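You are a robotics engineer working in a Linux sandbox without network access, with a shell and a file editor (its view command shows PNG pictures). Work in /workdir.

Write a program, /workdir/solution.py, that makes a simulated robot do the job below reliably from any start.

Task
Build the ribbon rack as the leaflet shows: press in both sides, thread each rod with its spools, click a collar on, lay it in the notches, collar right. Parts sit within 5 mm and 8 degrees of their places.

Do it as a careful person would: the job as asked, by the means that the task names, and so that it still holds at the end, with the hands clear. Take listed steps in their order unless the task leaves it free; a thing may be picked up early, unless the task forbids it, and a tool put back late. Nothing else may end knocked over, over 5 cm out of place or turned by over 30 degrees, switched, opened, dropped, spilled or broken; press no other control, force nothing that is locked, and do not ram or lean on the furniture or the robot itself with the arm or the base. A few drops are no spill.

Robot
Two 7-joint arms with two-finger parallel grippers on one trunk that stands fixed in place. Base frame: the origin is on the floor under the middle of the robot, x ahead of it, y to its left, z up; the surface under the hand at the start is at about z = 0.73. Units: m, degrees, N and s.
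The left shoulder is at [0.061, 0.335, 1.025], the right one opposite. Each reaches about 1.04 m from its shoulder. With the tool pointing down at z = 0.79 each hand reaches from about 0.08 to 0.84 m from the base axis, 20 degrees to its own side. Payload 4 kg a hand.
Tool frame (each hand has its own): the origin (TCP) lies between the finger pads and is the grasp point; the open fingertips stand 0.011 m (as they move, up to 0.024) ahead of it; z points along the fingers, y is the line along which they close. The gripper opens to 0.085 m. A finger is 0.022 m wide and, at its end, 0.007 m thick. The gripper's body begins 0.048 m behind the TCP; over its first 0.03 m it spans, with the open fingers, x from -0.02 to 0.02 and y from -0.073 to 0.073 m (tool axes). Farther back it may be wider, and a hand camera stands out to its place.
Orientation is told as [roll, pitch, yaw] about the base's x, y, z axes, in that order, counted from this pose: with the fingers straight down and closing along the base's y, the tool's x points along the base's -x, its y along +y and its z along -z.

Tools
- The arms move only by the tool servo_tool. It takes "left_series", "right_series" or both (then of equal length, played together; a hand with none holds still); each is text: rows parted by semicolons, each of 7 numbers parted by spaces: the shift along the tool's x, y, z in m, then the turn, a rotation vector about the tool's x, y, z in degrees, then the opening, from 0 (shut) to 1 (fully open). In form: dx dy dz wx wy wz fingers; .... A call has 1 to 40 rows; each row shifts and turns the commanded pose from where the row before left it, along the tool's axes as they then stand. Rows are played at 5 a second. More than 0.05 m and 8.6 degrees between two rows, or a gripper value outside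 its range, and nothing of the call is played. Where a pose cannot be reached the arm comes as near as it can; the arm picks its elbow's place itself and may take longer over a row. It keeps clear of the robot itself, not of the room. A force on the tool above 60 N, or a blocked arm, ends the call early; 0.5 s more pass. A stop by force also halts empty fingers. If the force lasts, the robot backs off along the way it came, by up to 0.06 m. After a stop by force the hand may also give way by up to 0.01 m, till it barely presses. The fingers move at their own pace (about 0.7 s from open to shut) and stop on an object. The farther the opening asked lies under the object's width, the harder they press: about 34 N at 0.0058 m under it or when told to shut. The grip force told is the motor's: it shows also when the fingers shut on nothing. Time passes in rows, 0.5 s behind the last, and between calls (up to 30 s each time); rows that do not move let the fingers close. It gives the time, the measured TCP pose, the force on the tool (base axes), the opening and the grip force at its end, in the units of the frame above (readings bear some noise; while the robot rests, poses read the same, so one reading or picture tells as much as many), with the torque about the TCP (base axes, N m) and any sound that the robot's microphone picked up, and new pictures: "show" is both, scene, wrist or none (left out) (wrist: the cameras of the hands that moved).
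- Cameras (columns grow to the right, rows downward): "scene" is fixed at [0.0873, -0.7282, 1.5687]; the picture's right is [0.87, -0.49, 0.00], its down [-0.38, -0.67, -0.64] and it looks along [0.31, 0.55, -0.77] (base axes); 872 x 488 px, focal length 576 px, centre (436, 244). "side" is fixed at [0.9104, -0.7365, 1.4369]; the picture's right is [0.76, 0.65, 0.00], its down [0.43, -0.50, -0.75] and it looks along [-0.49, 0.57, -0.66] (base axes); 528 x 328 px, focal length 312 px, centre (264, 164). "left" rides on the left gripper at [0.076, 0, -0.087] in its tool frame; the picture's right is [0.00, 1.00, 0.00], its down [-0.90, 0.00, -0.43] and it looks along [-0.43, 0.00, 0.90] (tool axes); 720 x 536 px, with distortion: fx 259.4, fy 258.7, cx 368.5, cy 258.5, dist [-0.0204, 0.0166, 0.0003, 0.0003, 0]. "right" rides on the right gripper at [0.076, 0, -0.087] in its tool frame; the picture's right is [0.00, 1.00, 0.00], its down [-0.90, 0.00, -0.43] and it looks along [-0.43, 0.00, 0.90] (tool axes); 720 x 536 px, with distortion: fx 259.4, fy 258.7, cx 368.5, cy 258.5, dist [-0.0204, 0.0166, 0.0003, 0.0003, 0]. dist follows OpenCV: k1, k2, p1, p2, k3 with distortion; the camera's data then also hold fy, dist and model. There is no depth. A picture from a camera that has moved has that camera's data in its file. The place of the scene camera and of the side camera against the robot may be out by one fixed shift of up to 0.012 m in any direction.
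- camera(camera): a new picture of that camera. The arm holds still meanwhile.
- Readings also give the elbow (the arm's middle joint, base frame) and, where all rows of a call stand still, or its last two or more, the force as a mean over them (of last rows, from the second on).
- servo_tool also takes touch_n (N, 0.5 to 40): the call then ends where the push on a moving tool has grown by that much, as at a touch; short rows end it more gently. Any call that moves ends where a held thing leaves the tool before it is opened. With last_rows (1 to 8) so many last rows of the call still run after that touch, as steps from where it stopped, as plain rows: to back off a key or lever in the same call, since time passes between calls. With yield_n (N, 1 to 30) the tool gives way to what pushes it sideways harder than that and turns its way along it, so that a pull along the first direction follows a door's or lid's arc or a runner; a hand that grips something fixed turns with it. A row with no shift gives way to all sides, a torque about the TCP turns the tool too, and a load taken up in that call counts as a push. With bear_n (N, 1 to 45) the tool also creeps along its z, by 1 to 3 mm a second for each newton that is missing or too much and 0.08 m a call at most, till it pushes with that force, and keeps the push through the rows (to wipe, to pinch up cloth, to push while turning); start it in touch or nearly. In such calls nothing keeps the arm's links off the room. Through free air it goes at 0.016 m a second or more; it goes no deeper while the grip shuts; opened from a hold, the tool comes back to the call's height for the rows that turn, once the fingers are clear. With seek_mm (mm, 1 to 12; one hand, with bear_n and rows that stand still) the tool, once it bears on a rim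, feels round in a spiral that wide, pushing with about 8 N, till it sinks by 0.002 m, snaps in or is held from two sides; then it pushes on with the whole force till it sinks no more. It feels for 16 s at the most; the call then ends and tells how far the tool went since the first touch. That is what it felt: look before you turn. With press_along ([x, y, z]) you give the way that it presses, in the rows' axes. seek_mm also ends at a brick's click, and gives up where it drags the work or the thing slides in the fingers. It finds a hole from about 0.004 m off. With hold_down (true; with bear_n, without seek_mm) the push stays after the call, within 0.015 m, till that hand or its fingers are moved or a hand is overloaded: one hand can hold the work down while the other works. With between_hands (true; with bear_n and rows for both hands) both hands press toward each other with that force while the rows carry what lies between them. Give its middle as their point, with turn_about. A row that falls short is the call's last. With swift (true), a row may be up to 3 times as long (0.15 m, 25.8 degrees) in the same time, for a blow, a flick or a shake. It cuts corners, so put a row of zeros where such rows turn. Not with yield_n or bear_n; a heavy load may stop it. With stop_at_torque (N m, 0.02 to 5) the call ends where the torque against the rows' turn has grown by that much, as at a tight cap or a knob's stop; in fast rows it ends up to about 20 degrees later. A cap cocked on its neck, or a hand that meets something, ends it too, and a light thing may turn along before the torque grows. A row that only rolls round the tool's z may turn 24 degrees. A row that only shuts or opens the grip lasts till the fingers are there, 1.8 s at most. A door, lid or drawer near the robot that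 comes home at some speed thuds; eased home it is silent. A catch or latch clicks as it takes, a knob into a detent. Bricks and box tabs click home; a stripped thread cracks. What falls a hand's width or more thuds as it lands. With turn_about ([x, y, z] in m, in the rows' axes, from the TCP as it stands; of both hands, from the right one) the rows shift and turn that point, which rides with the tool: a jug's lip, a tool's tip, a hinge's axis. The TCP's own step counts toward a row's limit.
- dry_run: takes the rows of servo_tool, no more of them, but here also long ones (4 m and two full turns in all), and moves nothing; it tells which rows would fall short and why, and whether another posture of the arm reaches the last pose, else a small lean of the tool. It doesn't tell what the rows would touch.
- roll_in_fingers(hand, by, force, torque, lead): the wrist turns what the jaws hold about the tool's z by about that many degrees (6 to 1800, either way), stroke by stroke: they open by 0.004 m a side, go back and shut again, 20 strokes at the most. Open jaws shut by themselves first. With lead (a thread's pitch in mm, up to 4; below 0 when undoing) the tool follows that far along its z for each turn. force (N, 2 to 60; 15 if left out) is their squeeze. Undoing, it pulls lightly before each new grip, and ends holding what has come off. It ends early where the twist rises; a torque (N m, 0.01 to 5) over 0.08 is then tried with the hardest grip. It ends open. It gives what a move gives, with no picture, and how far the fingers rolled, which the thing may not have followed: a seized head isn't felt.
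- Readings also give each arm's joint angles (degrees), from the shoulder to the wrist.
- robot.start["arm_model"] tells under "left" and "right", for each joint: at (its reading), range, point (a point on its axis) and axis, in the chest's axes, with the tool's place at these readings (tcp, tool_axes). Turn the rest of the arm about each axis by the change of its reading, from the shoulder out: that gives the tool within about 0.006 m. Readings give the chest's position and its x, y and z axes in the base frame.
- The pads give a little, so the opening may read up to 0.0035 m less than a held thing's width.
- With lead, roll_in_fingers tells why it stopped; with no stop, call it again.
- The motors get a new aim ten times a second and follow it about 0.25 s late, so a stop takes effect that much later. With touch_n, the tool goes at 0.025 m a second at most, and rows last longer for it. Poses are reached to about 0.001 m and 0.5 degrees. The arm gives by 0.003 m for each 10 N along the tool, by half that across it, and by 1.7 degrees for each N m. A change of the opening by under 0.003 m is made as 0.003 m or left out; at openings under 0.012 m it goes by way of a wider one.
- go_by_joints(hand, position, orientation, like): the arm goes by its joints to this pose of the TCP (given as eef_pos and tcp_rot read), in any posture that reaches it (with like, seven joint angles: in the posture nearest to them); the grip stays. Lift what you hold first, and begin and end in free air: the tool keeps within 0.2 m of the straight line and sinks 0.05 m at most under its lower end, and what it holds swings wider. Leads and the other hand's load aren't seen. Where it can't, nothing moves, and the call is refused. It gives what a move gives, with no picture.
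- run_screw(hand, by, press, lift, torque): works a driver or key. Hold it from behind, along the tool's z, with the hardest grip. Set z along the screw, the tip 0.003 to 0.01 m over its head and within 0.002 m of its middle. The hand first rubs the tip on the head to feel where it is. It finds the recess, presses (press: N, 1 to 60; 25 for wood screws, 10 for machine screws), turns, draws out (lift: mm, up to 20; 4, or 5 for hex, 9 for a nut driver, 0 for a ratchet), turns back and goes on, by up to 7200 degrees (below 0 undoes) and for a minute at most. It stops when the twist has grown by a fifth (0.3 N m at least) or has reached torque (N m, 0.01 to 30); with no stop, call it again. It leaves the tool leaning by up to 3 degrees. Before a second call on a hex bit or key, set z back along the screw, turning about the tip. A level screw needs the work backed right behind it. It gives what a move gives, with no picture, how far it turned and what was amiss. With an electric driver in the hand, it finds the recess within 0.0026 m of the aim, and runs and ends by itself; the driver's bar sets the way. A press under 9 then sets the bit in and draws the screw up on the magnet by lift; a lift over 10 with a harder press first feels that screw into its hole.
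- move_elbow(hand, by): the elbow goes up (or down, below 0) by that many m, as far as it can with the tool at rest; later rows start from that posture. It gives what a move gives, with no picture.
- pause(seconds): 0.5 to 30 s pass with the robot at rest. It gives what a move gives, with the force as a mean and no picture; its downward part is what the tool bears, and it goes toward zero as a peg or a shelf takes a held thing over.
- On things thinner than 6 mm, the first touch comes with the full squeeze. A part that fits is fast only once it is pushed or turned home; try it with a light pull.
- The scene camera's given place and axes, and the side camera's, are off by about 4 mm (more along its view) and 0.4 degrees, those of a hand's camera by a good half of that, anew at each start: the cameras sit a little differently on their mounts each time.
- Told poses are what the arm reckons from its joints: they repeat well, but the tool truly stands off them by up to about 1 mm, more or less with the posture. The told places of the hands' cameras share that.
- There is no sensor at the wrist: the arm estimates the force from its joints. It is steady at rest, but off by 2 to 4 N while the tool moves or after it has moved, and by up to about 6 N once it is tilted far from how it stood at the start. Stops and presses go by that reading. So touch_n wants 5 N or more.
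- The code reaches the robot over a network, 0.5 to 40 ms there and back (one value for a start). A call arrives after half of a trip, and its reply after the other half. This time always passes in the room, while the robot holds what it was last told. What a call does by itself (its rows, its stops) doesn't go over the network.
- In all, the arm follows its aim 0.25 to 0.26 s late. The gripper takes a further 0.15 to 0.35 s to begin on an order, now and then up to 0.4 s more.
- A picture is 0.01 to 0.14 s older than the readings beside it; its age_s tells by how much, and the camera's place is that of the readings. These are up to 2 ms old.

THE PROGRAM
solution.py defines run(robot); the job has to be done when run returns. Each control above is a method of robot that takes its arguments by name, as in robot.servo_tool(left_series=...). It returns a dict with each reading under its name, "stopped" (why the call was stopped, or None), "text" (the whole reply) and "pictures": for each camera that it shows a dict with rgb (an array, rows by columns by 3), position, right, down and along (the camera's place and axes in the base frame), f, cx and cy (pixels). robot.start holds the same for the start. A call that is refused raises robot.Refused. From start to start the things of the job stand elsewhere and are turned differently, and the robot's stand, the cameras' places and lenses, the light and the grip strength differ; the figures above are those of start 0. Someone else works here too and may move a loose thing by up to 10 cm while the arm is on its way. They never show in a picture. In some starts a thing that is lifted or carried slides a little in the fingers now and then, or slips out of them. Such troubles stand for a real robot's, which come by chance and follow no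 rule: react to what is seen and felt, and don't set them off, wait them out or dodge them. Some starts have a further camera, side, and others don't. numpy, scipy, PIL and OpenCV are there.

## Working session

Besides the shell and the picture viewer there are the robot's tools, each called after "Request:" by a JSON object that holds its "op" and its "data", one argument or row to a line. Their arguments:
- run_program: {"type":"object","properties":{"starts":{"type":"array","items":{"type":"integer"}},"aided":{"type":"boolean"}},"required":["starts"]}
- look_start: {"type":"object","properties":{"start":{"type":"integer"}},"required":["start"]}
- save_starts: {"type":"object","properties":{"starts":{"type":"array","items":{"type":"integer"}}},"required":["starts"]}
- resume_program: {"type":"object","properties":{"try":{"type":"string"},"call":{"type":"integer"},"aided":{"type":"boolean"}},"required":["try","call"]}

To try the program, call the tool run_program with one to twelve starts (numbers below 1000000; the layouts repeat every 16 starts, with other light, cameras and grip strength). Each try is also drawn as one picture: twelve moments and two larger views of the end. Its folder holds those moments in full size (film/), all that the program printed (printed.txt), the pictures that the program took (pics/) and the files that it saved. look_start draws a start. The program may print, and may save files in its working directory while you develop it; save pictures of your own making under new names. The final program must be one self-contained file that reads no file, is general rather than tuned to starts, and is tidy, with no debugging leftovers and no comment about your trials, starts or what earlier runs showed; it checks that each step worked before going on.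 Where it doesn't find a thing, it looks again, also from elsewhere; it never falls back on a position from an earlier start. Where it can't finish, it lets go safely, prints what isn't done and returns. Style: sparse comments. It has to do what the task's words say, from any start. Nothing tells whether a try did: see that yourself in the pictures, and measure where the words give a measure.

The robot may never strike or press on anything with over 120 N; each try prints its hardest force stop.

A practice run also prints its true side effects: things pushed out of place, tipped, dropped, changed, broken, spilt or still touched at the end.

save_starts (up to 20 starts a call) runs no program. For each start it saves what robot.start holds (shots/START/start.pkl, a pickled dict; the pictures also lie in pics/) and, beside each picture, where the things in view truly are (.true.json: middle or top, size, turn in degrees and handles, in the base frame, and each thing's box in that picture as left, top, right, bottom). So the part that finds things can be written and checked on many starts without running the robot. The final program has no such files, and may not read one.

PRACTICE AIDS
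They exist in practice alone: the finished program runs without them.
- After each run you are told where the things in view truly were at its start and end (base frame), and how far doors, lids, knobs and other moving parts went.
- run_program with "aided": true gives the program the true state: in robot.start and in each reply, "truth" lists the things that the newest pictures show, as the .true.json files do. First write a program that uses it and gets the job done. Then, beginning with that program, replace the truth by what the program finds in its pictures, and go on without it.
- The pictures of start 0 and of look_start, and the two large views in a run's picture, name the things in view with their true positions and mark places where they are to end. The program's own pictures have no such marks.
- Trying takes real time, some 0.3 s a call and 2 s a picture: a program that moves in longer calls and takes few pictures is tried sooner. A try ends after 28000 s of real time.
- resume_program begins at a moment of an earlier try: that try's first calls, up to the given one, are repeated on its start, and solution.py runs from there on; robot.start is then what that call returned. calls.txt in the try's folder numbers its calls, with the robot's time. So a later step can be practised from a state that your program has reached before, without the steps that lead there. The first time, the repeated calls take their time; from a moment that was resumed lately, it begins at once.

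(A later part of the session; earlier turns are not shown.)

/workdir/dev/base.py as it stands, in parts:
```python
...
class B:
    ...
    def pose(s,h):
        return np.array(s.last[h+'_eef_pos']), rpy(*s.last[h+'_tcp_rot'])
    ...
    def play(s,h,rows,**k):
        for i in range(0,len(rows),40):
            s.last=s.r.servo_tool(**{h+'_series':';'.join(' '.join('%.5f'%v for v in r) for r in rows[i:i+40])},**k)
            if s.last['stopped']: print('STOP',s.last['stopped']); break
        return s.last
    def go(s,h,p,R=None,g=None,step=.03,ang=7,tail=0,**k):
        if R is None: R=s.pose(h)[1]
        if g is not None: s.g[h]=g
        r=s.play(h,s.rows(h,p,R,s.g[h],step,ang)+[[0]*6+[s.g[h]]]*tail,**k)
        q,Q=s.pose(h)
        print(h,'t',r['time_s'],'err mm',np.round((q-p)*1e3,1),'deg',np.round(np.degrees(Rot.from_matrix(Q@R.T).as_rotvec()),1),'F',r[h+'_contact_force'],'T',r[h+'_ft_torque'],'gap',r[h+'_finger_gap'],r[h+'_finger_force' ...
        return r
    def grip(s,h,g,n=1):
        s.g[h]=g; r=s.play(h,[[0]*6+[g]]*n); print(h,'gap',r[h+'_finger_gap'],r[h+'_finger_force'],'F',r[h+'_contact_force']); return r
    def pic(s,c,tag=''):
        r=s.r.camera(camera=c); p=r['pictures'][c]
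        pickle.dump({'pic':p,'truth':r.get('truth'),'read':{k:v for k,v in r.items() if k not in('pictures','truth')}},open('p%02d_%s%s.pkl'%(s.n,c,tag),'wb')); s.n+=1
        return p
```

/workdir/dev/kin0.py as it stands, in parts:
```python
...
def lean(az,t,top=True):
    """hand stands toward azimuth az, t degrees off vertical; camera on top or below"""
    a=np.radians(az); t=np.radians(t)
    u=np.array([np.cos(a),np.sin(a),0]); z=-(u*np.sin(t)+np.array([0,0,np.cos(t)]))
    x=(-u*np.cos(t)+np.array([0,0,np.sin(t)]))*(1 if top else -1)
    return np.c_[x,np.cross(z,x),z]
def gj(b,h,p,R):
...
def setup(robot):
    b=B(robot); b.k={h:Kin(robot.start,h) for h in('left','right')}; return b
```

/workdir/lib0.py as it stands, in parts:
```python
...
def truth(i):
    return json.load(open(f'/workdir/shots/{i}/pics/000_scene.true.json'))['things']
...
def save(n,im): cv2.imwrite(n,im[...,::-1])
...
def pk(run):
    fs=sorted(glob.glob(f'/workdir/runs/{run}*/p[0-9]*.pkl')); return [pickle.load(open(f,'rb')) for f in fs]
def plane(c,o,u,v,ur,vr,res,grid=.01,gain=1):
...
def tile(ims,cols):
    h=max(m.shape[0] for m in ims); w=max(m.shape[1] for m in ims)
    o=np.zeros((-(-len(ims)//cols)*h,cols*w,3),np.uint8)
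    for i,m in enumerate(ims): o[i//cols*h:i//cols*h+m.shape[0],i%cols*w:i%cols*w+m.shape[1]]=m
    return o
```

Request:
{"op": "run_program", "data": {
  "starts": [4]
}}

```text
start 4: the program ran to its end; ended at 44 s after 34 calls; force stops 0; side effects: none; picture: runs/004_start4/film.png
truly, at the start (base frame, m): spool rod middle [0.469, 0.085, 0.815], turned -90.0 degrees; red ribbon spool middle [0.543, -0.385, 0.75], turned 146.0 degrees; gold ribbon spool middle [0.564, 0.305, 0.75], turned -90.0 degrees; green ribbon spool middle [0.617, -0.46, 0.75], turned 85.0 degrees; white ribbon spool middle [0.687, 0.225, 0.75], turned 83.0 degrees; spool rod middle [0.569, 0.085, 0.815], turned -90.0 degrees; blue ribbon spool middle [0.469, 0.22, 0.75], turned -90.0 degrees; white ribbon spool middle [0.454, -0.467, 0.75], turned 38.0 degrees; pink ribbon spool middle [0.481, 0.371, 0.75], turned 67.0 degrees; red ribbon spool middle [0.695, 0.388, 0.75], turned -35.0 degrees; spool rod middle [0.669, 0.085, 0.815], turned -90.0 degrees; green ribbon spool middle [0.564, 0.22, 0.75], turned -90.0 degrees; pink ribbon spool middle [0.434, -0.313, 0.75], turned 121.0 degrees; gold ribbon spool middle [0.716, -0.416, 0.75], turned 141.0 degrees; blue ribbon spool middle [0.659, -0.3, 0.75], turned -90.0 degrees; stepped rack side middle [0.579, -0.175, 0.787], turned -90.0 degrees
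truly, at the end (base frame, m): spool rod middle [0.469, 0.085, 0.815], turned -90.0 degrees; red ribbon spool middle [0.543, -0.385, 0.75], turned 146.0 degrees; gold ribbon spool middle [0.564, 0.305, 0.75], turned -90.0 degrees; green ribbon spool middle [0.617, -0.46, 0.75], turned 85.0 degrees; white ribbon spool middle [0.687, 0.225, 0.75], turned 83.0 degrees; spool rod middle [0.569, 0.085, 0.815], turned -90.0 degrees; blue ribbon spool middle [0.469, 0.22, 0.75], turned -90.0 degrees; white ribbon spool middle [0.454, -0.467, 0.75], turned 38.0 degrees; pink ribbon spool middle [0.481, 0.371, 0.75], turned 67.0 degrees; red ribbon spool middle [0.695, 0.388, 0.75], turned -35.0 degrees; spool rod middle [0.669, 0.085, 0.815], turned -90.0 degrees; green ribbon spool middle [0.564, 0.22, 0.75], turned -90.0 degrees; pink ribbon spool middle [0.434, -0.313, 0.75], turned 121.0 degrees; gold ribbon spool middle [0.716, -0.416, 0.75], turned 141.0 degrees; blue ribbon spool middle [0.659, -0.3, 0.75], turned -90.0 degrees; stepped rack side middle [0.579, -0.175, 0.787], turned -90.0 degrees
left t 1.6 err mm [-0.5  0.1 -0.2] deg [ 0.  -0.2  0. ] F [1.2, 1.4, -0.6] T [-0.16, 0.12, 0.05] gap 0.0851 0.1 [-37.0, 30.1, -81.3, 82.0, 29.9, 92.5, 138.5]
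right t 2.5 err mm [-0.7  0.   0.9] deg [ 0.1 -0.1  0. ] F [-0.5, -1.3, 0.8] T [0.26, -0.05, 0.03] gap 0.0851 0.0 [-14.2, 15.1, -44.4, 83.4, 10.5, 85.6, 150.2]
GJ left dt 5.0 from [-36.8, 30.2, -81.1, 81.9, 29.9, 92.6, 138.4] want [37. 19.  2. 83. -1. 78. 55.] got [35.6, 18.8, 0.0, 82.9, -0.1, 78.2, 54.6] err [-0.1  0.3 -0.2] None fkerr [-0.  -0.1  0.1]
GJ right dt 11.6 from [-14.0, 15.2, -44.3, 83.3, 10.6, 85.7, 150.0] want [ -6.  13.  -9. 109. -68.  74. -62.] got [-8.1, 13.4, -11.5, 108.5, -67.4, 73.6, -62.3] err [0.4 0.3 0. ] None fkerr [0.2 0.1 0.2]
left gap 0.0513 0.0 F [0.2, 1.0, 1.0]
left gap 0.0293 0.0 F [0.1, 1.2, 1.0]
left gap 0.0103 0.0 F [0.0, 1.1, 1.0]
left gap 0.0 25.6 F [0.1, 1.1, 0.9]
right t 26.7 err mm [-0.6 -1.2 -0.4] deg [ 0.2 -0.  -0.1] F [-0.1, -1.6, -0.9] T [0.2, -0.31, 0.12] gap 0.0851 0.0 [-14.7, 13.3, -7.7, 108.5, -63.7, 81.9, -58.7]
left t 29.8 err mm [ 0.1  0.  -0.6] deg [ 0.  -0.2  0.2] F [0.7, 1.1, -0.4] T [0.0, 0.11, -0.05] gap 0.0 25.1 [46.1, 18.8, 14.7, 83.4, -4.7, 78.3, -31.4]
left gap 0.0847 0.0 F [0.5, 1.1, -0.7]
right t 33.7 err mm [-0.2  0.3  0.1] deg [-0.2 -0.1 -0.2] F [-0.8, -0.5, -0.9] T [0.11, -0.34, 0.03] gap 0.0851 0.0 [-19.5, 8.8, -4.4, 92.1, -61.5, 98.4, -73.7]
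right t 35.2 err mm [-0.1 -0.6 -0.1] deg [ 0.2 -0.1  0.2] F [-1.1, -2.0, -0.4] T [0.11, -0.33, 0.07] gap 0.0851 0.0 [-24.1, 16.6, -1.5, 103.7, -56.8, 95.2, -53.0]
left t 37.1 err mm [ 0.2  0.1 -0.6] deg [ 0.   0.  -0.1] F [0.0, 1.5, 0.2] T [-0.21, -0.03, 0.07] gap 0.0847 0.0 [52.8, 19.5, 24.6, 83.5, -8.1, 78.9, -72.8]
left t 39.0 err mm [0.1 0.2 0.7] deg [-0.   0.3  0.2] F [0.1, 0.8, 1.3] T [-0.07, -0.01, 0.05] gap 0.0847 0.1 [58.1, 20.3, 32.8, 83.3, -11.2, 79.9, -115.1]
right t 40.7 err mm [-1.2  0.7  0.3] deg [-0.   0.   0.2] F [1.0, -2.8, -0.4] T [0.29, -0.27, 0.34] gap 0.0851 0.0 [-7.0, 13.1, -10.3, 108.7, -67.5, 73.8, -62.3]
left gap 0.0508 0.1 F [0.1, 1.0, 1.2]
left gap 0.0097 0.1 F [0.0, 1.1, 1.4]
```

```bash
cd /workdir; python3 -c "
from lib0 import *
D=pk('004')
R=[d['pic'] for d in D if d['pic']['position'][1]<-.08]
print(len(R))
ims=[plane(R[k],[.42,.07,1.05],[1,0,0],[0,0,1],(-.11,.11),(-.04,.22),.0005,grid=.02,gain=1.8) for k in (0,1,3,4,6,7,8,10)]
save('v/m.png',tile(ims,4))
L=[d['pic']['rgb'] for d in D if d['pic']['position'][1]>-.08]
save('v/m2.png',cv2.resize(tile(L,3),None,fx=.8,fy=.8))
"
```

```text
11
```

View /workdir/v/m.png

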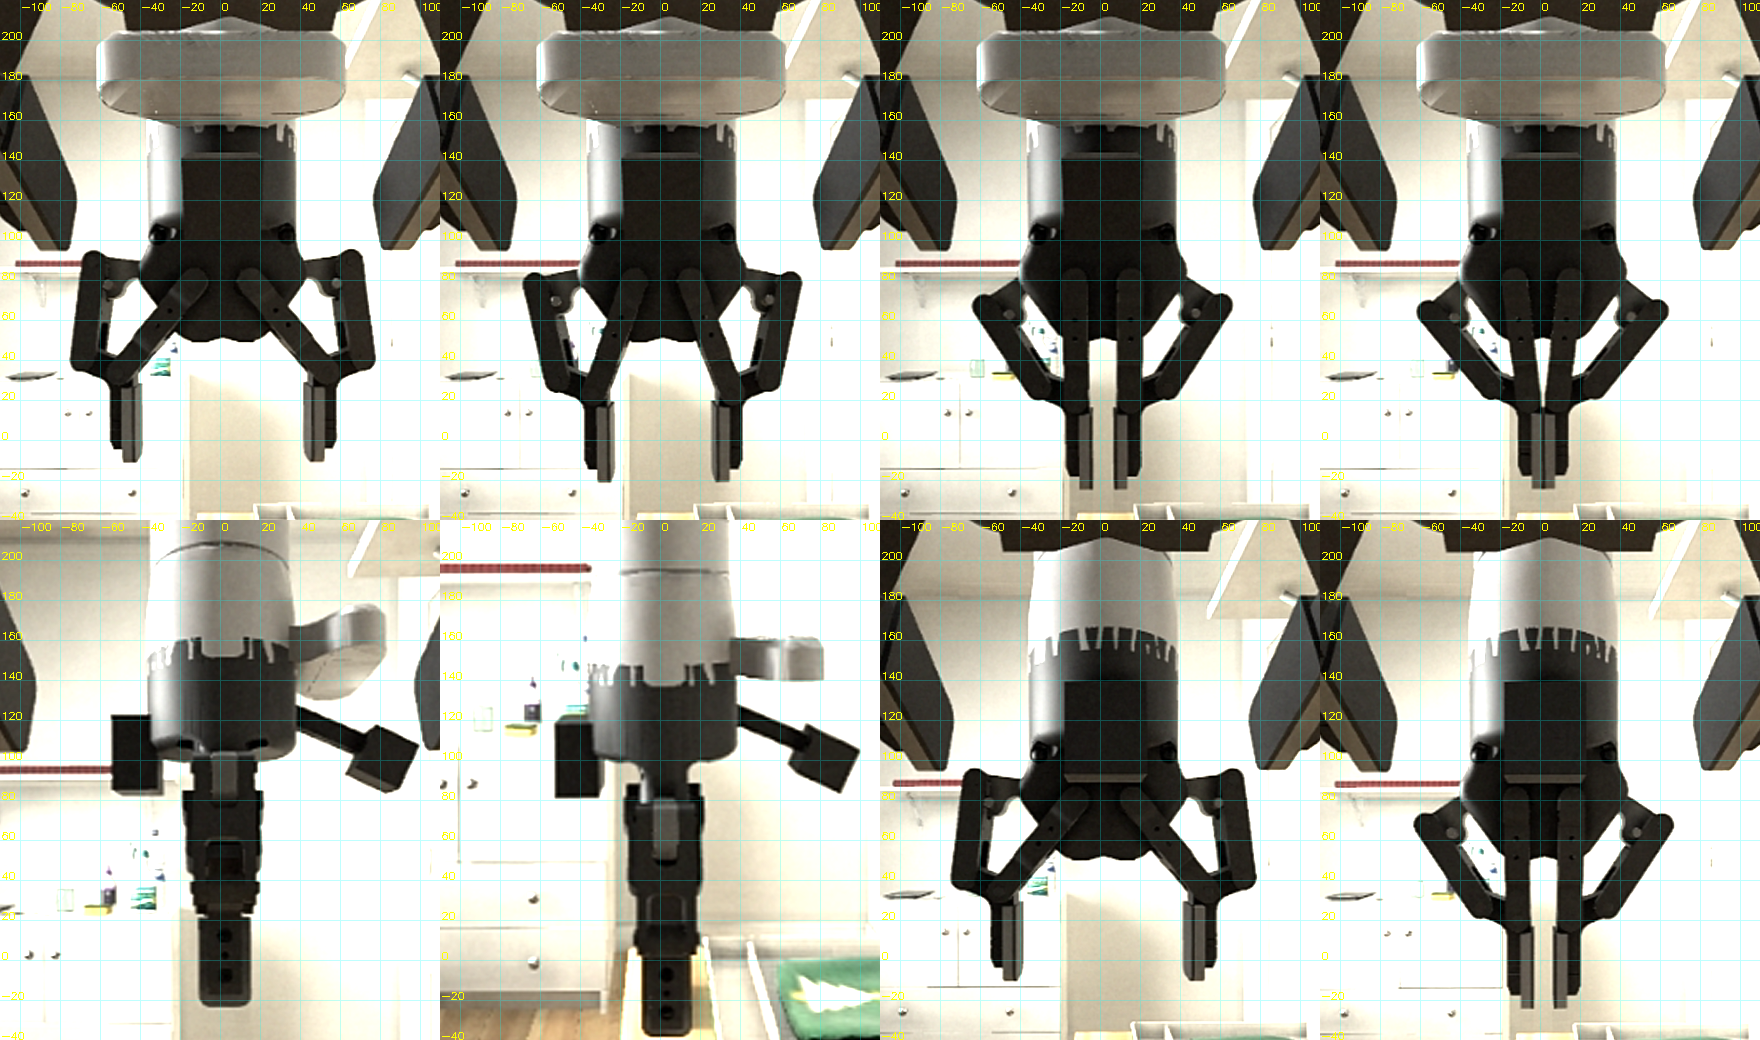

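View /workdir/v/m2.png

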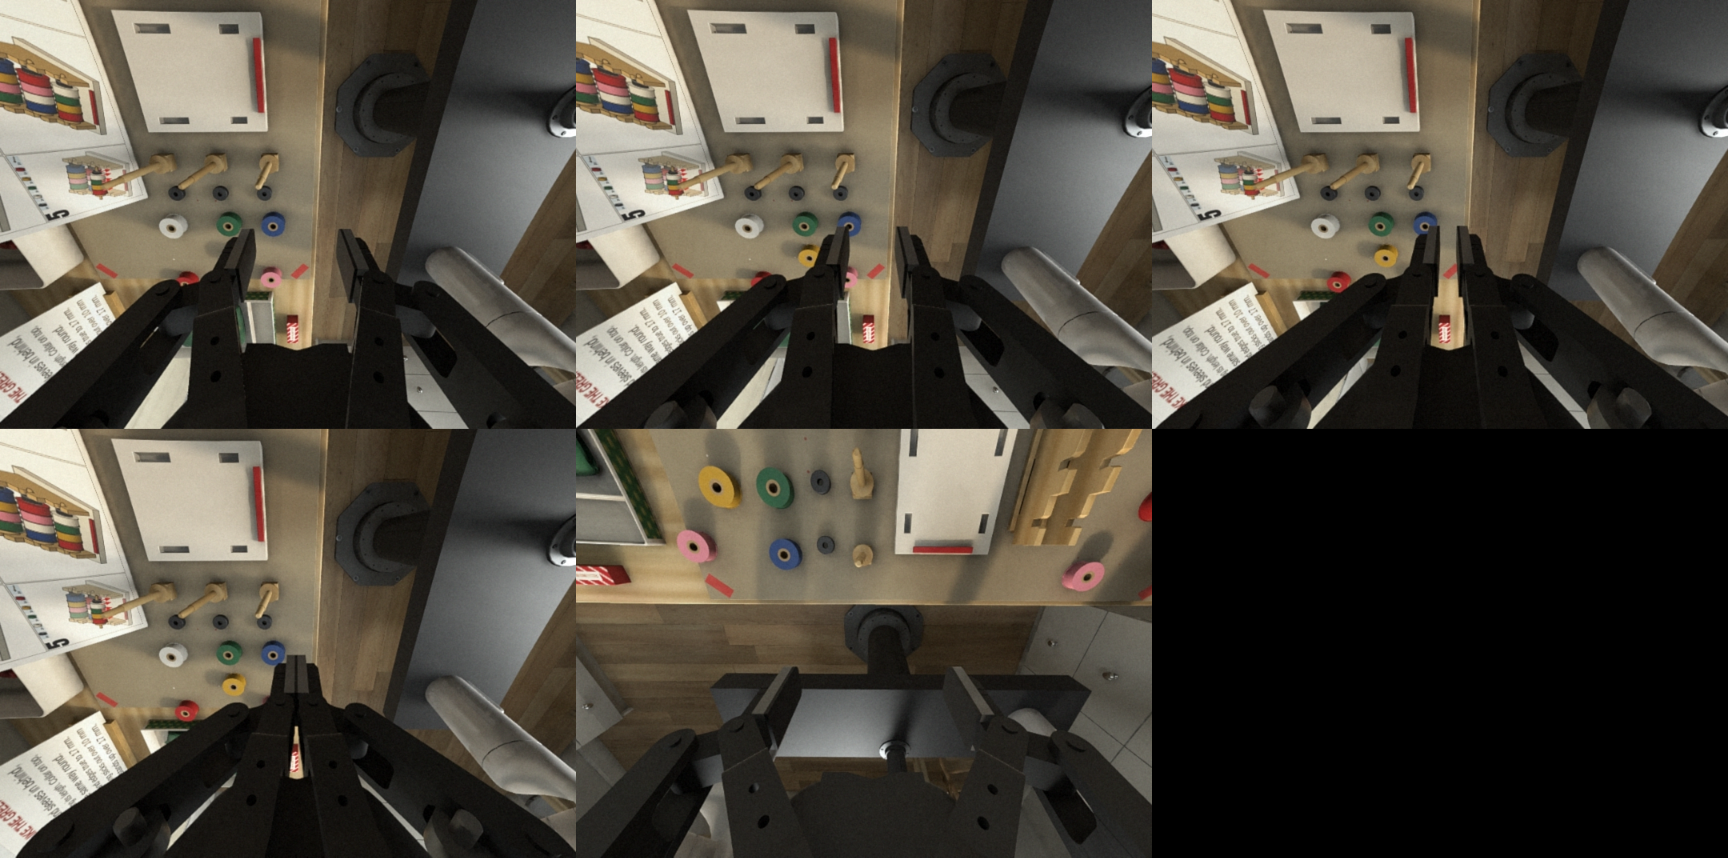

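```bash
cd /workdir; mkdir -p src; cat > src/00_head.py <<'E'
import itertools

import cv2
import numpy as np
from scipy import ndimage
from scipy.spatial.transform import Rotation

UP = np.array([0.0, 0.0, 1.0])
TOOL_DOWN = np.diag([-1.0, 1.0, -1.0])
HANDS = ("left", "right")


def vec(*values):
    return np.array(values, float)


def unit(v):
    return v / np.linalg.norm(v, axis=-1, keepdims=True)


def turn(rotvec):
    return cv2.Rodrigues(np.asarray(rotvec, float))[0]


def turn_of(R):
    return Rotation.from_matrix(R).as_rotvec()


def yawed(degrees):
    return turn(UP * np.radians(degrees))


def angle(a, b):
    return np.degrees(np.arccos(np.clip(unit(a) @ unit(b), -1, 1)))


def swing(a, b):
    """The least turn that takes direction a to direction b."""
    axis = np.cross(a, b)
    size = np.linalg.norm(axis)
    if size < 1e-9:
        return np.eye(3) if a @ b > 0 else turn(np.pi * unit(np.cross(a, [0.3, 0.5, 0.8])))
    return turn(axis / size * np.radians(angle(a, b)))


class Pose:
    def __init__(self, p, R=None):
        self.p = np.array(p, float)
        self.R = np.eye(3) if R is None else np.array(R, float)

    def __matmul__(self, other):
        if isinstance(other, Pose):
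            return Pose(self.p + self.R @ other.p, self.R @ other.R)
        return np.asarray(other, float) @ self.R.T + self.p

    @property
    def inv(self):
        return Pose(-self.R.T @ self.p, self.R.T)

    @property
    def axis(self):
        return self.R[:, 2]

    def local(self, points):
        return (np.asarray(points, float) - self.p) @ self.R

    def shifted(self, by):
        return Pose(self.p + by, self.R)

    def nudged(self, twist):
        return Pose(self.p + twist[:3], turn(twist[3:]) @ self.R)

    def twist_to(self, other):
        return np.r_[other.p - self.p, turn_of(other.R @ self.R.T)]
E
cat > dev/ba.py <<'E'
import sys; sys.path.insert(0,'/workdir')
from lib0 import *
exec(open('/workdir/src/00_head.py').read())
from scipy.optimize import least_squares
class Sh:
    def __init__(s,p,hand):
        s.c=p; s.hand=hand; s.img=cv2.GaussianBlur(p['rgb'].astype(np.float32),(0,0),.7)
        s.pose=Pose(p['position'],Rotation.from_matrix(np.c_[p['right'],p['down'],p['along']]).as_matrix())
    def cam(s,d): return s.pose@Pose(d[:3],turn(d[3:]))
    def proj(s,P,d):
        q=s.cam(d); c=dict(s.c); c.update(position=q.p,right=q.R[:,0],down=q.R[:,1],along=q.R[:,2]); return proj(c,P)
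def ring(c,r,n,z):
    a=np.arange(n)*2*np.pi/n; u=np.c_[np.cos(a),np.sin(a),0*a]
    return np.array([c[0],c[1],z])+r*u, np.c_[-u[:,1],u[:,0],0*a]
def seg(a,b,n):
    a=np.array(a,float);b=np.array(b,float); t=(np.arange(n)+1)/(n+1)
    return a+t[:,None]*(b-a), np.tile(unit(b-a),(n,1))
def rect(x0,x1,y0,y1,z,nx,ny):
    return [seg([x0,y0,z],[x1,y0,z],nx),seg([x1,y0,z],[x1,y1,z],ny),seg([x1,y1,z],[x0,y1,z],nx),seg([x0,y1,z],[x0,y0,z],ny)]
def find(sh,uv,n,reach):
    o=np.arange(-reach-1,reach+1.01,.5); t=np.c_[-n[:,1],n[:,0]]
    pr=0
    for k in(-1,0,1):
        q=(uv[:,None]+o[None,:,None]*n[:,None]+k*t[:,None]).astype(np.float32)
        pr=pr+cv2.remap(sh.img,q[...,0],q[...,1],cv2.INTER_LINEAR)/3
    g=np.linalg.norm(pr[:,2:]-pr[:,:-2],axis=2); o=o[1:-1]
    pk=(g[:,1:-1]>=g[:,:-2])&(g[:,1:-1]>g[:,2:])
    sc=np.where(pk,g[:,1:-1]*np.exp(-.5*(o[1:-1]/reach*1.2)**2),0); i=sc.argmax(1)+1; r=np.arange(len(i))
    a,b,c=g[r,i-1],g[r,i],g[r,i+1]
    return o[i]+.25*(a-c)/np.minimum(a-2*b+c,-1e-6), np.where(sc.max(1)>0,b,0)
def free(uv):
    u=np.abs(uv[:,0]-368.5); v=uv[:,1]
    top=np.interp(u,[0,80,81,125,185,260,370],[420,420,290,290,355,365,480])
    return (v<top)&(v>6)&(uv[:,0]>6)&(uv[:,0]<714)
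if __name__=='__main__':
    D=pk('003')[:-1]; S=[Sh(d['pic'],'right' if i<9 else 'left') for i,d in enumerate(D)]
    sp=[t['centre'][:2] for t in truth(4) if 'ribbon' in t['name']]
    X=dict(bx=.574,by=-.045,bz=.755,byaw=0,L=.105,W=.08,sy=.0615,sw=.0055,a0=-.071,a1=-.042,b0=.028,b1=.079,zs=.761,r0=.025,r1=.0105,r2=.0062,zc=.749,c0=.015,c1=.005)
    for h in HANDS:
        for k in range(6): X[h+str(k)]=0
    for i,p in enumerate(sp): X['sx%d'%i],X['sy%d'%i]=p
    for i in range(3): X['cx%d'%i],X['cy%d'%i]=.484+.09*i,.15
    N=list(X); x=np.array([X[k] for k in N],float)
    def model(x):
        X=dict(zip(N,x)); out=[]; tag=[]
        B=Pose([X['bx'],X['by'],X['bz']],turn(UP*X['byaw']))
        e=rect(-X['L'],X['L'],-X['W'],X['W'],0,20,14)
        for s in(-1,1):
            e+=rect(X['a0'],X['a1'],s*X['sy']-X['sw'],s*X['sy']+X['sw'],0,5,2)+rect(X['b0'],X['b1'],s*X['sy']-X['sw'],s*X['sy']+X['sw'],0,9,2)
        out+=[(B@p,t@B.R.T) for p,t in e]
        for i in range(12):
            c=X['sx%d'%i],X['sy%d'%i]
            out+=[ring(c,X['r0'],24,X['zs']),ring(c,X['r1'],16,X['zs']),ring(c,X['r2'],12,X['zs'])]
        for i in range(3):
            c=X['cx%d'%i],X['cy%d'%i]
            out+=[ring(c,X['c0'],24,X['zc']),ring(c,X['c1'],12,X['zc'])]
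        return np.vstack([o[0] for o in out]),np.vstack([o[1] for o in out]),{h:np.array([X[h+str(k)] for k in range(6)]) for h in HANDS}
    for reach in (6,4,3,2,1.5,1.5):
        P,T,d=model(x); obs=[]
        for sh in S:
            uv=sh.proj(P,d[sh.hand]); t=unit(sh.proj(P+1e-4*T,d[sh.hand])-uv); n=np.c_[t[:,1],-t[:,0]]
            loc=sh.pose.local(P); ok=free(uv)&(loc[:,2]>.05)&(np.abs(loc[:,:2]).max(1)<1.5*loc[:,2])&(unit(sh.pose.p-P)[:,2]>.55)
            i=np.flatnonzero(ok)
            if len(i)<5: continue
            o,g=find(sh,uv[i],n[i],reach); k=g>8
            obs.append((sh,i[k],uv[i[k]]+o[k,None]*n[i[k]],n[i[k]]))
        def res(x,split=False):
            P,T,d=model(x); r=[((sh.proj(P[i],d[sh.hand])-e)*n).sum(1) for sh,i,e,n in obs]
            return r if split else np.concatenate(r)
        x=least_squares(res,x,loss='cauchy',f_scale=reach/4,x_scale=1e-3,max_nfev=8).x
        print(reach,[ '%.2f'%np.median(np.abs(r)) for r in res(x,True)])
    print({k:round(float(v)*1e3,2) for k,v in zip(N,x)})
    print(np.round((np.array([[x[N.index('sx%d'%i)],x[N.index('sy%d'%i)]] for i in range(12)])-sp)*1e3,1).tolist())
    pickle.dump(model(x)[2],open('/workdir/dev/cal003.pkl','wb'))
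E
time python3 dev/ba.py
```

```text
6 ['0.64', '0.84', '0.76', '0.90', '0.76', '0.48', '0.85', '2.20', '0.80', '0.61', '0.61', '0.70', '0.73']
4 ['0.23', '0.34', '0.32', '0.22', '1.68', '0.20', '0.18', '0.20', '0.50', '0.40', '0.38', '0.18', '0.29', '0.24']
3 ['0.25', '0.33', '0.37', '0.22', '0.69', '0.17', '0.16', '0.17', '0.66', '0.33', '0.31', '0.18', '0.27', '0.19']
2 ['0.24', '0.32', '0.36', '0.21', '0.61', '0.18', '0.17', '0.16', '0.40', '0.34', '0.29', '0.17', '0.27', '0.20']
1.5 ['0.23', '0.32', '0.33', '0.20', '0.63', '0.18', '0.16', '0.16', '0.36', '0.34', '0.29', '0.16', '0.26', '0.19']
1.5 ['0.24', '0.32', '0.33', '0.20', '0.62', '0.18', '0.16', '0.16', '0.38', '0.34', '0.29', '0.16', '0.26', '0.19']
{'bx': 574.79, 'by': -48.82, 'bz': 757.37, 'byaw': -1.05, 'L': 103.62, 'W': 79.88, 'sy': 61.43, 'sw': 5.42, 'a0': -71.53, 'a1': -43.07, 'b0': 28.37, 'b1': 78.99, 'zs': 761.25, 'r0': 25.05, 'r1': 6.17, 'r2': 6.17, 'zc': 750.98, 'c0': 14.9, 'c1': 4.49, 'left0': -0.47, 'left1': 1.77, 'left2': -1.98, 'left3': -0.11, 'left4': -1.58, 'left5': -2.5, 'right0': 1.51, 'right1': -0.92, 'right2': -4.44, 'right3': -0.04, 'right4': 0.18, 'right5': 6.0, 'sx0': 542.15, 'sy0': -383.62, 'sx1': 564.08, 'sy1': 306.28, 'sx2': 616.38, 'sy2': -458.85, 'sx3': 687.01, 'sy3': 225.95, 'sx4': 469.36, 'sy4': 221.32, 'sx5': 453.26, 'sy5': -465.43, 'sx6': 481.2, 'sy6': 372.41, 'sx7': 695.3, 'sy7': 389.35, 'sx8': 564.03, 'sy8': 221.15, 'sx9': 433.17, 'sy9': -311.65, 'sx10': 715.3, 'sy10': -415.08, 'sx11': 658.19, 'sy11': -298.65, 'cx0': 484.22, 'cy0': 151.32, 'cx1': 574.11, 'cy1': 151.12, 'cx2': 664.0, 'cy2': 150.9}
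[[-0.8, 1.4], [0.1, 1.3], [-0.6, 1.1], [0.0, 0.9], [0.4, 1.3], [-0.7, 1.6], [0.2, 1.4], [0.3, 1.3], [0.0, 1.1], [-0.8, 1.3], [-0.7, 0.9], [-0.8, 1.4]]
real	0m5.453s
user	0m9.160s
sys	0m0.175s
```

```bash
cd /workdir; cat > dev/e4.py <<'E'
def step(b,h,d,n=1,**k):
    p,R=b.pose(h); r=b.play(h,[[*(R.T@np.array(d)/n),0,0,0,b.g[h]]]*n,**k)
    q,Q=b.pose(h)
    extra=[l for l in r['text'].split('\n') if not l.startswith(('left_','right_','chest','time_s')) and 'joints allow' not in l]
    print('  step',np.round(np.array(d)*1e3,1),'pos',np.round(q*1e3,1),'rot',r[h+'_tcp_rot'],'F',r[h+'_contact_force'],'T',r[h+'_ft_torque'],'gap',r[h+'_finger_gap'],r[h+'_finger_force'],extra)
    return r
def fine(b,h,p,R):
    b.go(h,p,R,tail=1)
    for i in range(2): b.go(h,p,R,tail=1)
def run(robot):
    b=setup(robot)
    gj(b,'left',[.45,.35,1.05],lean(150,35))
    R=lean(180,15)
    gj(b,'right',[.55,-.174,1.0],R)
    fine(b,'right',[.59,-.1738,.88],R); b.pic('right')
    b.grip('right',.33,3)
    fine(b,'right',[.592,-.1738,.815],R)
    b.grip('right',0,4); b.pic('right')
    for i in range(3): step(b,'right',[0,0,.005])
    b.go('right',[.592,-.1738,.87],R); b.pic('right')
    y=-.0488+.0615
    fine(b,'right',[.592,y,.87],R); b.pic('right')
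    fine(b,'right',[.592,y,.837],R); b.pic('right'); b.pic('scene')
    for i in range(14):
        r=step(b,'right',[0,0,-.002])
        if r['right_contact_force'][2]>45: break
    b.pic('right')
    b.go('right',b.pose('right')[0],R)
    for i in range(6):
        r=step(b,'right',[0,0,.003])
        if r['right_contact_force'][2]<-4: break
    b.grip('right',.4,3)
    b.go('right',[.592,y,.93],R); b.pic('right')
    b.go('right',[.5,-.15,1.0],R); b.pic('right')
    # spool
    R=lean(120,38)
    b.go('left',[.469,.221,.87],R,g=.8);
    fine(b,'left',[.4694,.2213,.763],R); b.grip('left',.5,4); b.pic('left')
    b.go('left',[.4694,.2213,.93],R)
    fine(b,'left',[.4692,.0862,.92],R); b.pic('left')
    b.go('left',[.4692,.0862,.905],R); b.pic('left')
    for i in range(10): step(b,'left',[0,0,-.008])
    b.pic('left')
    b.grip('left',.75,3); b.pic('left')
    b.go('left',[.4692,.0862,.93],R); b.pic('left')
    for k,(x,yy) in enumerate([(.564,.2212),(.5641,.3063),(.4812,.3724)]):
        b.go('left',[x,yy,.93],R,g=.78)
        fine(b,'left',[x,yy,.763],R); b.grip('left',.5,4)
        b.go('left',[x,yy,.93],R)
        fine(b,'left',[.4692,.0862,.915],R)
        b.go('left',[.4692,.0862,.82+.02*k],R,step=.006,touch_n=8)
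        b.grip('left',.75,3)
        b.go('left',[.4692,.0862,.93],R)
    b.pic('left')
    R=lean(120,10)
    b.go('left',[.4842,.1513,.93],R,g=.55)
    fine(b,'left',[.4842,.1513,.766],R); b.grip('left',0,4); b.pic('left')
    b.go('left',[.4842,.1513,.93],R)
    fine(b,'left',[.4692,.0862,.92],R); b.pic('left')
    for i in range(28):
        r=step(b,'left',[0,0,-.002])
        if r['left_contact_force'][2]>40: break
    b.pic('left')
    b.grip('left',.55,3)
    b.go('left',[.4692,.0862,.95],R); b.pic('left')
    b.go('left',[.45,.3,1.0],R)
E
cat dev/base.py dev/kin0.py dev/e4.py > solution.py
```

```text
(no output)
```

Request:
{"op": "run_program", "data": {
  "starts": [4],
  "aided": true
}}

```text
start 4: the program ran to its end; ended at 178 s after 162 calls; force stops 0; side effects: none; picture: runs/005_start4/film.png
truly, at the start (base frame, m): spool rod middle [0.469, 0.085, 0.815], turned -90.0 degrees; red ribbon spool middle [0.543, -0.385, 0.75], turned 146.0 degrees; gold ribbon spool middle [0.564, 0.305, 0.75], turned -90.0 degrees; green ribbon spool middle [0.617, -0.46, 0.75], turned 85.0 degrees; white ribbon spool middle [0.687, 0.225, 0.75], turned 83.0 degrees; spool rod middle [0.569, 0.085, 0.815], turned -90.0 degrees; blue ribbon spool middle [0.469, 0.22, 0.75], turned -90.0 degrees; white ribbon spool middle [0.454, -0.467, 0.75], turned 38.0 degrees; pink ribbon spool middle [0.481, 0.371, 0.75], turned 67.0 degrees; red ribbon spool middle [0.695, 0.388, 0.75], turned -35.0 degrees; spool rod middle [0.669, 0.085, 0.815], turned -90.0 degrees; green ribbon spool middle [0.564, 0.22, 0.75], turned -90.0 degrees; pink ribbon spool middle [0.434, -0.313, 0.75], turned 121.0 degrees; gold ribbon spool middle [0.716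, -0.416, 0.75], turned 141.0 degrees; blue ribbon spool middle [0.659, -0.3, 0.75], turned -90.0 degrees; stepped rack side middle [0.579, -0.175, 0.787], turned -90.0 degrees
truly, at the end (base frame, m): spool rod middle [0.469, 0.085, 0.815], turned -88.0 degrees; red ribbon spool middle [0.543, -0.385, 0.75], turned 146.0 degrees; gold ribbon spool middle [0.469, 0.085, 0.823], turned -90.0 degrees; green ribbon spool middle [0.617, -0.46, 0.75], turned 85.0 degrees; white ribbon spool middle [0.687, 0.225, 0.75], turned 83.0 degrees; spool rod middle [0.569, 0.085, 0.815], turned -90.0 degrees; blue ribbon spool middle [0.47, 0.085, 0.78], turned -87.0 degrees; white ribbon spool middle [0.454, -0.467, 0.75], turned 38.0 degrees; pink ribbon spool middle [0.47, 0.085, 0.845], turned 67.0 degrees; red ribbon spool middle [0.695, 0.388, 0.75], turned -35.0 degrees; spool rod middle [0.669, 0.085, 0.815], turned -90.0 degrees; green ribbon spool middle [0.469, 0.085, 0.802], turned -88.0 degrees; pink ribbon spool middle [0.434, -0.313, 0.75], turned 121.0 degrees; gold ribbon spool middle [0.716, -0.416, 0.75], turned 141.0 degrees; blue ribbon spool middle [0.659, -0.3, 0.75], turned -90.0 degrees; stepped rack side middle [0.58, 0.012, 0.796], turned -90.0 degrees
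[0.0, 10.1, 120.2] F [1.4, 0.2, 1.3] T [-0.02, 0.27, 0.03] gap 0.0299 34.6 []
  step [ 0.  0. -2.] pos [469.3  85.6 894.1] rot [0.0, 10.1, 120.2] F [1.6, 0.6, 1.3] T [-0.06, 0.31, 0.0] gap 0.0299 35.0 []
  step [ 0.  0. -2.] pos [469.   85.9 891.5] rot [0.0, 10.1, 120.2] F [1.4, 0.3, 1.3] T [0.01, 0.24, -0.04] gap 0.0299 34.2 []
  step [ 0.  0. -2.] pos [468.9  85.2 890.4] rot [0.0, 10.1, 120.2] F [0.9, 0.3, 1.2] T [-0.02, 0.18, -0.06] gap 0.0299 35.0 []
  step [ 0.  0. -2.] pos [469.5  85.2 887.9] rot [0.0, 10.1, 120.2] F [0.4, 0.9, 0.8] T [-0.04, 0.1, -0.02] gap 0.0299 34.8 []
  step [ 0.  0. -2.] pos [469.5  85.2 886. ] rot [0.0, 10.1, 120.2] F [0.5, 0.9, 1.6] T [0.0, 0.08, 0.04] gap 0.0299 34.8 []
  step [ 0.  0. -2.] pos [469.6  85.1 885.9] rot [-0.1, 10.2, 120.2] F [0.2, 1.1, 4.2] T [-0.01, 0.11, 0.1] gap 0.0299 34.0 []
  step [ 0.  0. -2.] pos [470.   84.8 885.9] rot [-0.1, 10.2, 120.2] F [-0.5, 1.4, 7.8] T [0.02, 0.15, 0.11] gap 0.0299 34.7 []
  step [ 0.  0. -2.] pos [470.   84.7 885.8] rot [-0.1, 10.3, 120.2] F [-0.8, 1.5, 11.1] T [0.0, 0.21, 0.08] gap 0.0299 34.8 []
  step [ 0.  0. -2.] pos [470.4  84.5 885.7] rot [-0.1, 10.4, 120.1] F [-1.1, 1.2, 14.9] T [0.05, 0.19, 0.08] gap 0.0299 35.5 []
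  step [ 0.  0. -2.] pos [470.6  84.  884.7] rot [-0.1, 10.5, 120.2] F [-1.8, 1.7, 17.1] T [0.04, 0.2, 0.05] gap 0.0299 35.2 ['heard: snap']
  step [ 0.  0. -2.] pos [470.6  83.8 884.7] rot [-0.1, 10.6, 120.2] F [-1.7, 2.1, 20.0] T [0.0, 0.15, 0.04] gap 0.0299 34.3 []
  step [ 0.  0. -2.] pos [471.1  83.2 884.7] rot [-0.1, 10.9, 120.2] F [-2.1, 2.4, 23.5] T [-0.02, 0.19, 0.06] gap 0.0299 35.4 []
  step [ 0.  0. -2.] pos [472.   83.2 884.1] rot [-0.1, 11.2, 120.2] F [-2.2, 2.0, 25.5] T [-0.05, 0.2, -0.01] gap 0.0299 35.0 []
  step [ 0.  0. -2.] pos [471.7  82.8 881.8] rot [-0.1, 11.1, 120.1] F [-2.5, 1.9, 25.4] T [-0.19, 0.24, -0.04] gap 0.0299 34.4 []
  step [ 0.  0. -2.] pos [471.4  82.3 881.4] rot [0.0, 11.1, 120.2] F [-3.3, 2.2, 28.2] T [-0.12, 0.28, -0.02] gap 0.0299 34.5 []
  step [ 0.  0. -2.] pos [471.2  82.5 881. ] rot [0.0, 11.3, 120.2] F [-4.1, 2.0, 32.0] T [-0.16, 0.33, -0.01] gap 0.0299 35.2 []
left gap 0.0464 0.2 F [0.1, 0.4, 0.4]
left t 176.2 err mm [ -1.6   2.4 -17.5] deg [0.8 0.1 0.2] F [-0.8, 1.0, 0.6] T [-0.12, -0.04, -0.02] gap 0.0464 0.1 [44.0, 24.1, 23.3, 100.6, -19.1, 50.7, 48.0]
left t 178.5 err mm [ 1.   0.4 -1.4] deg [-0.3  0.2  0. ] F [0.3, 1.7, 1.0] T [-0.16, 0.1, -0.02] gap 0.0464 0.1 [21.9, 11.6, 30.2, 105.0, -17.3, 62.3, 75.3]
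```

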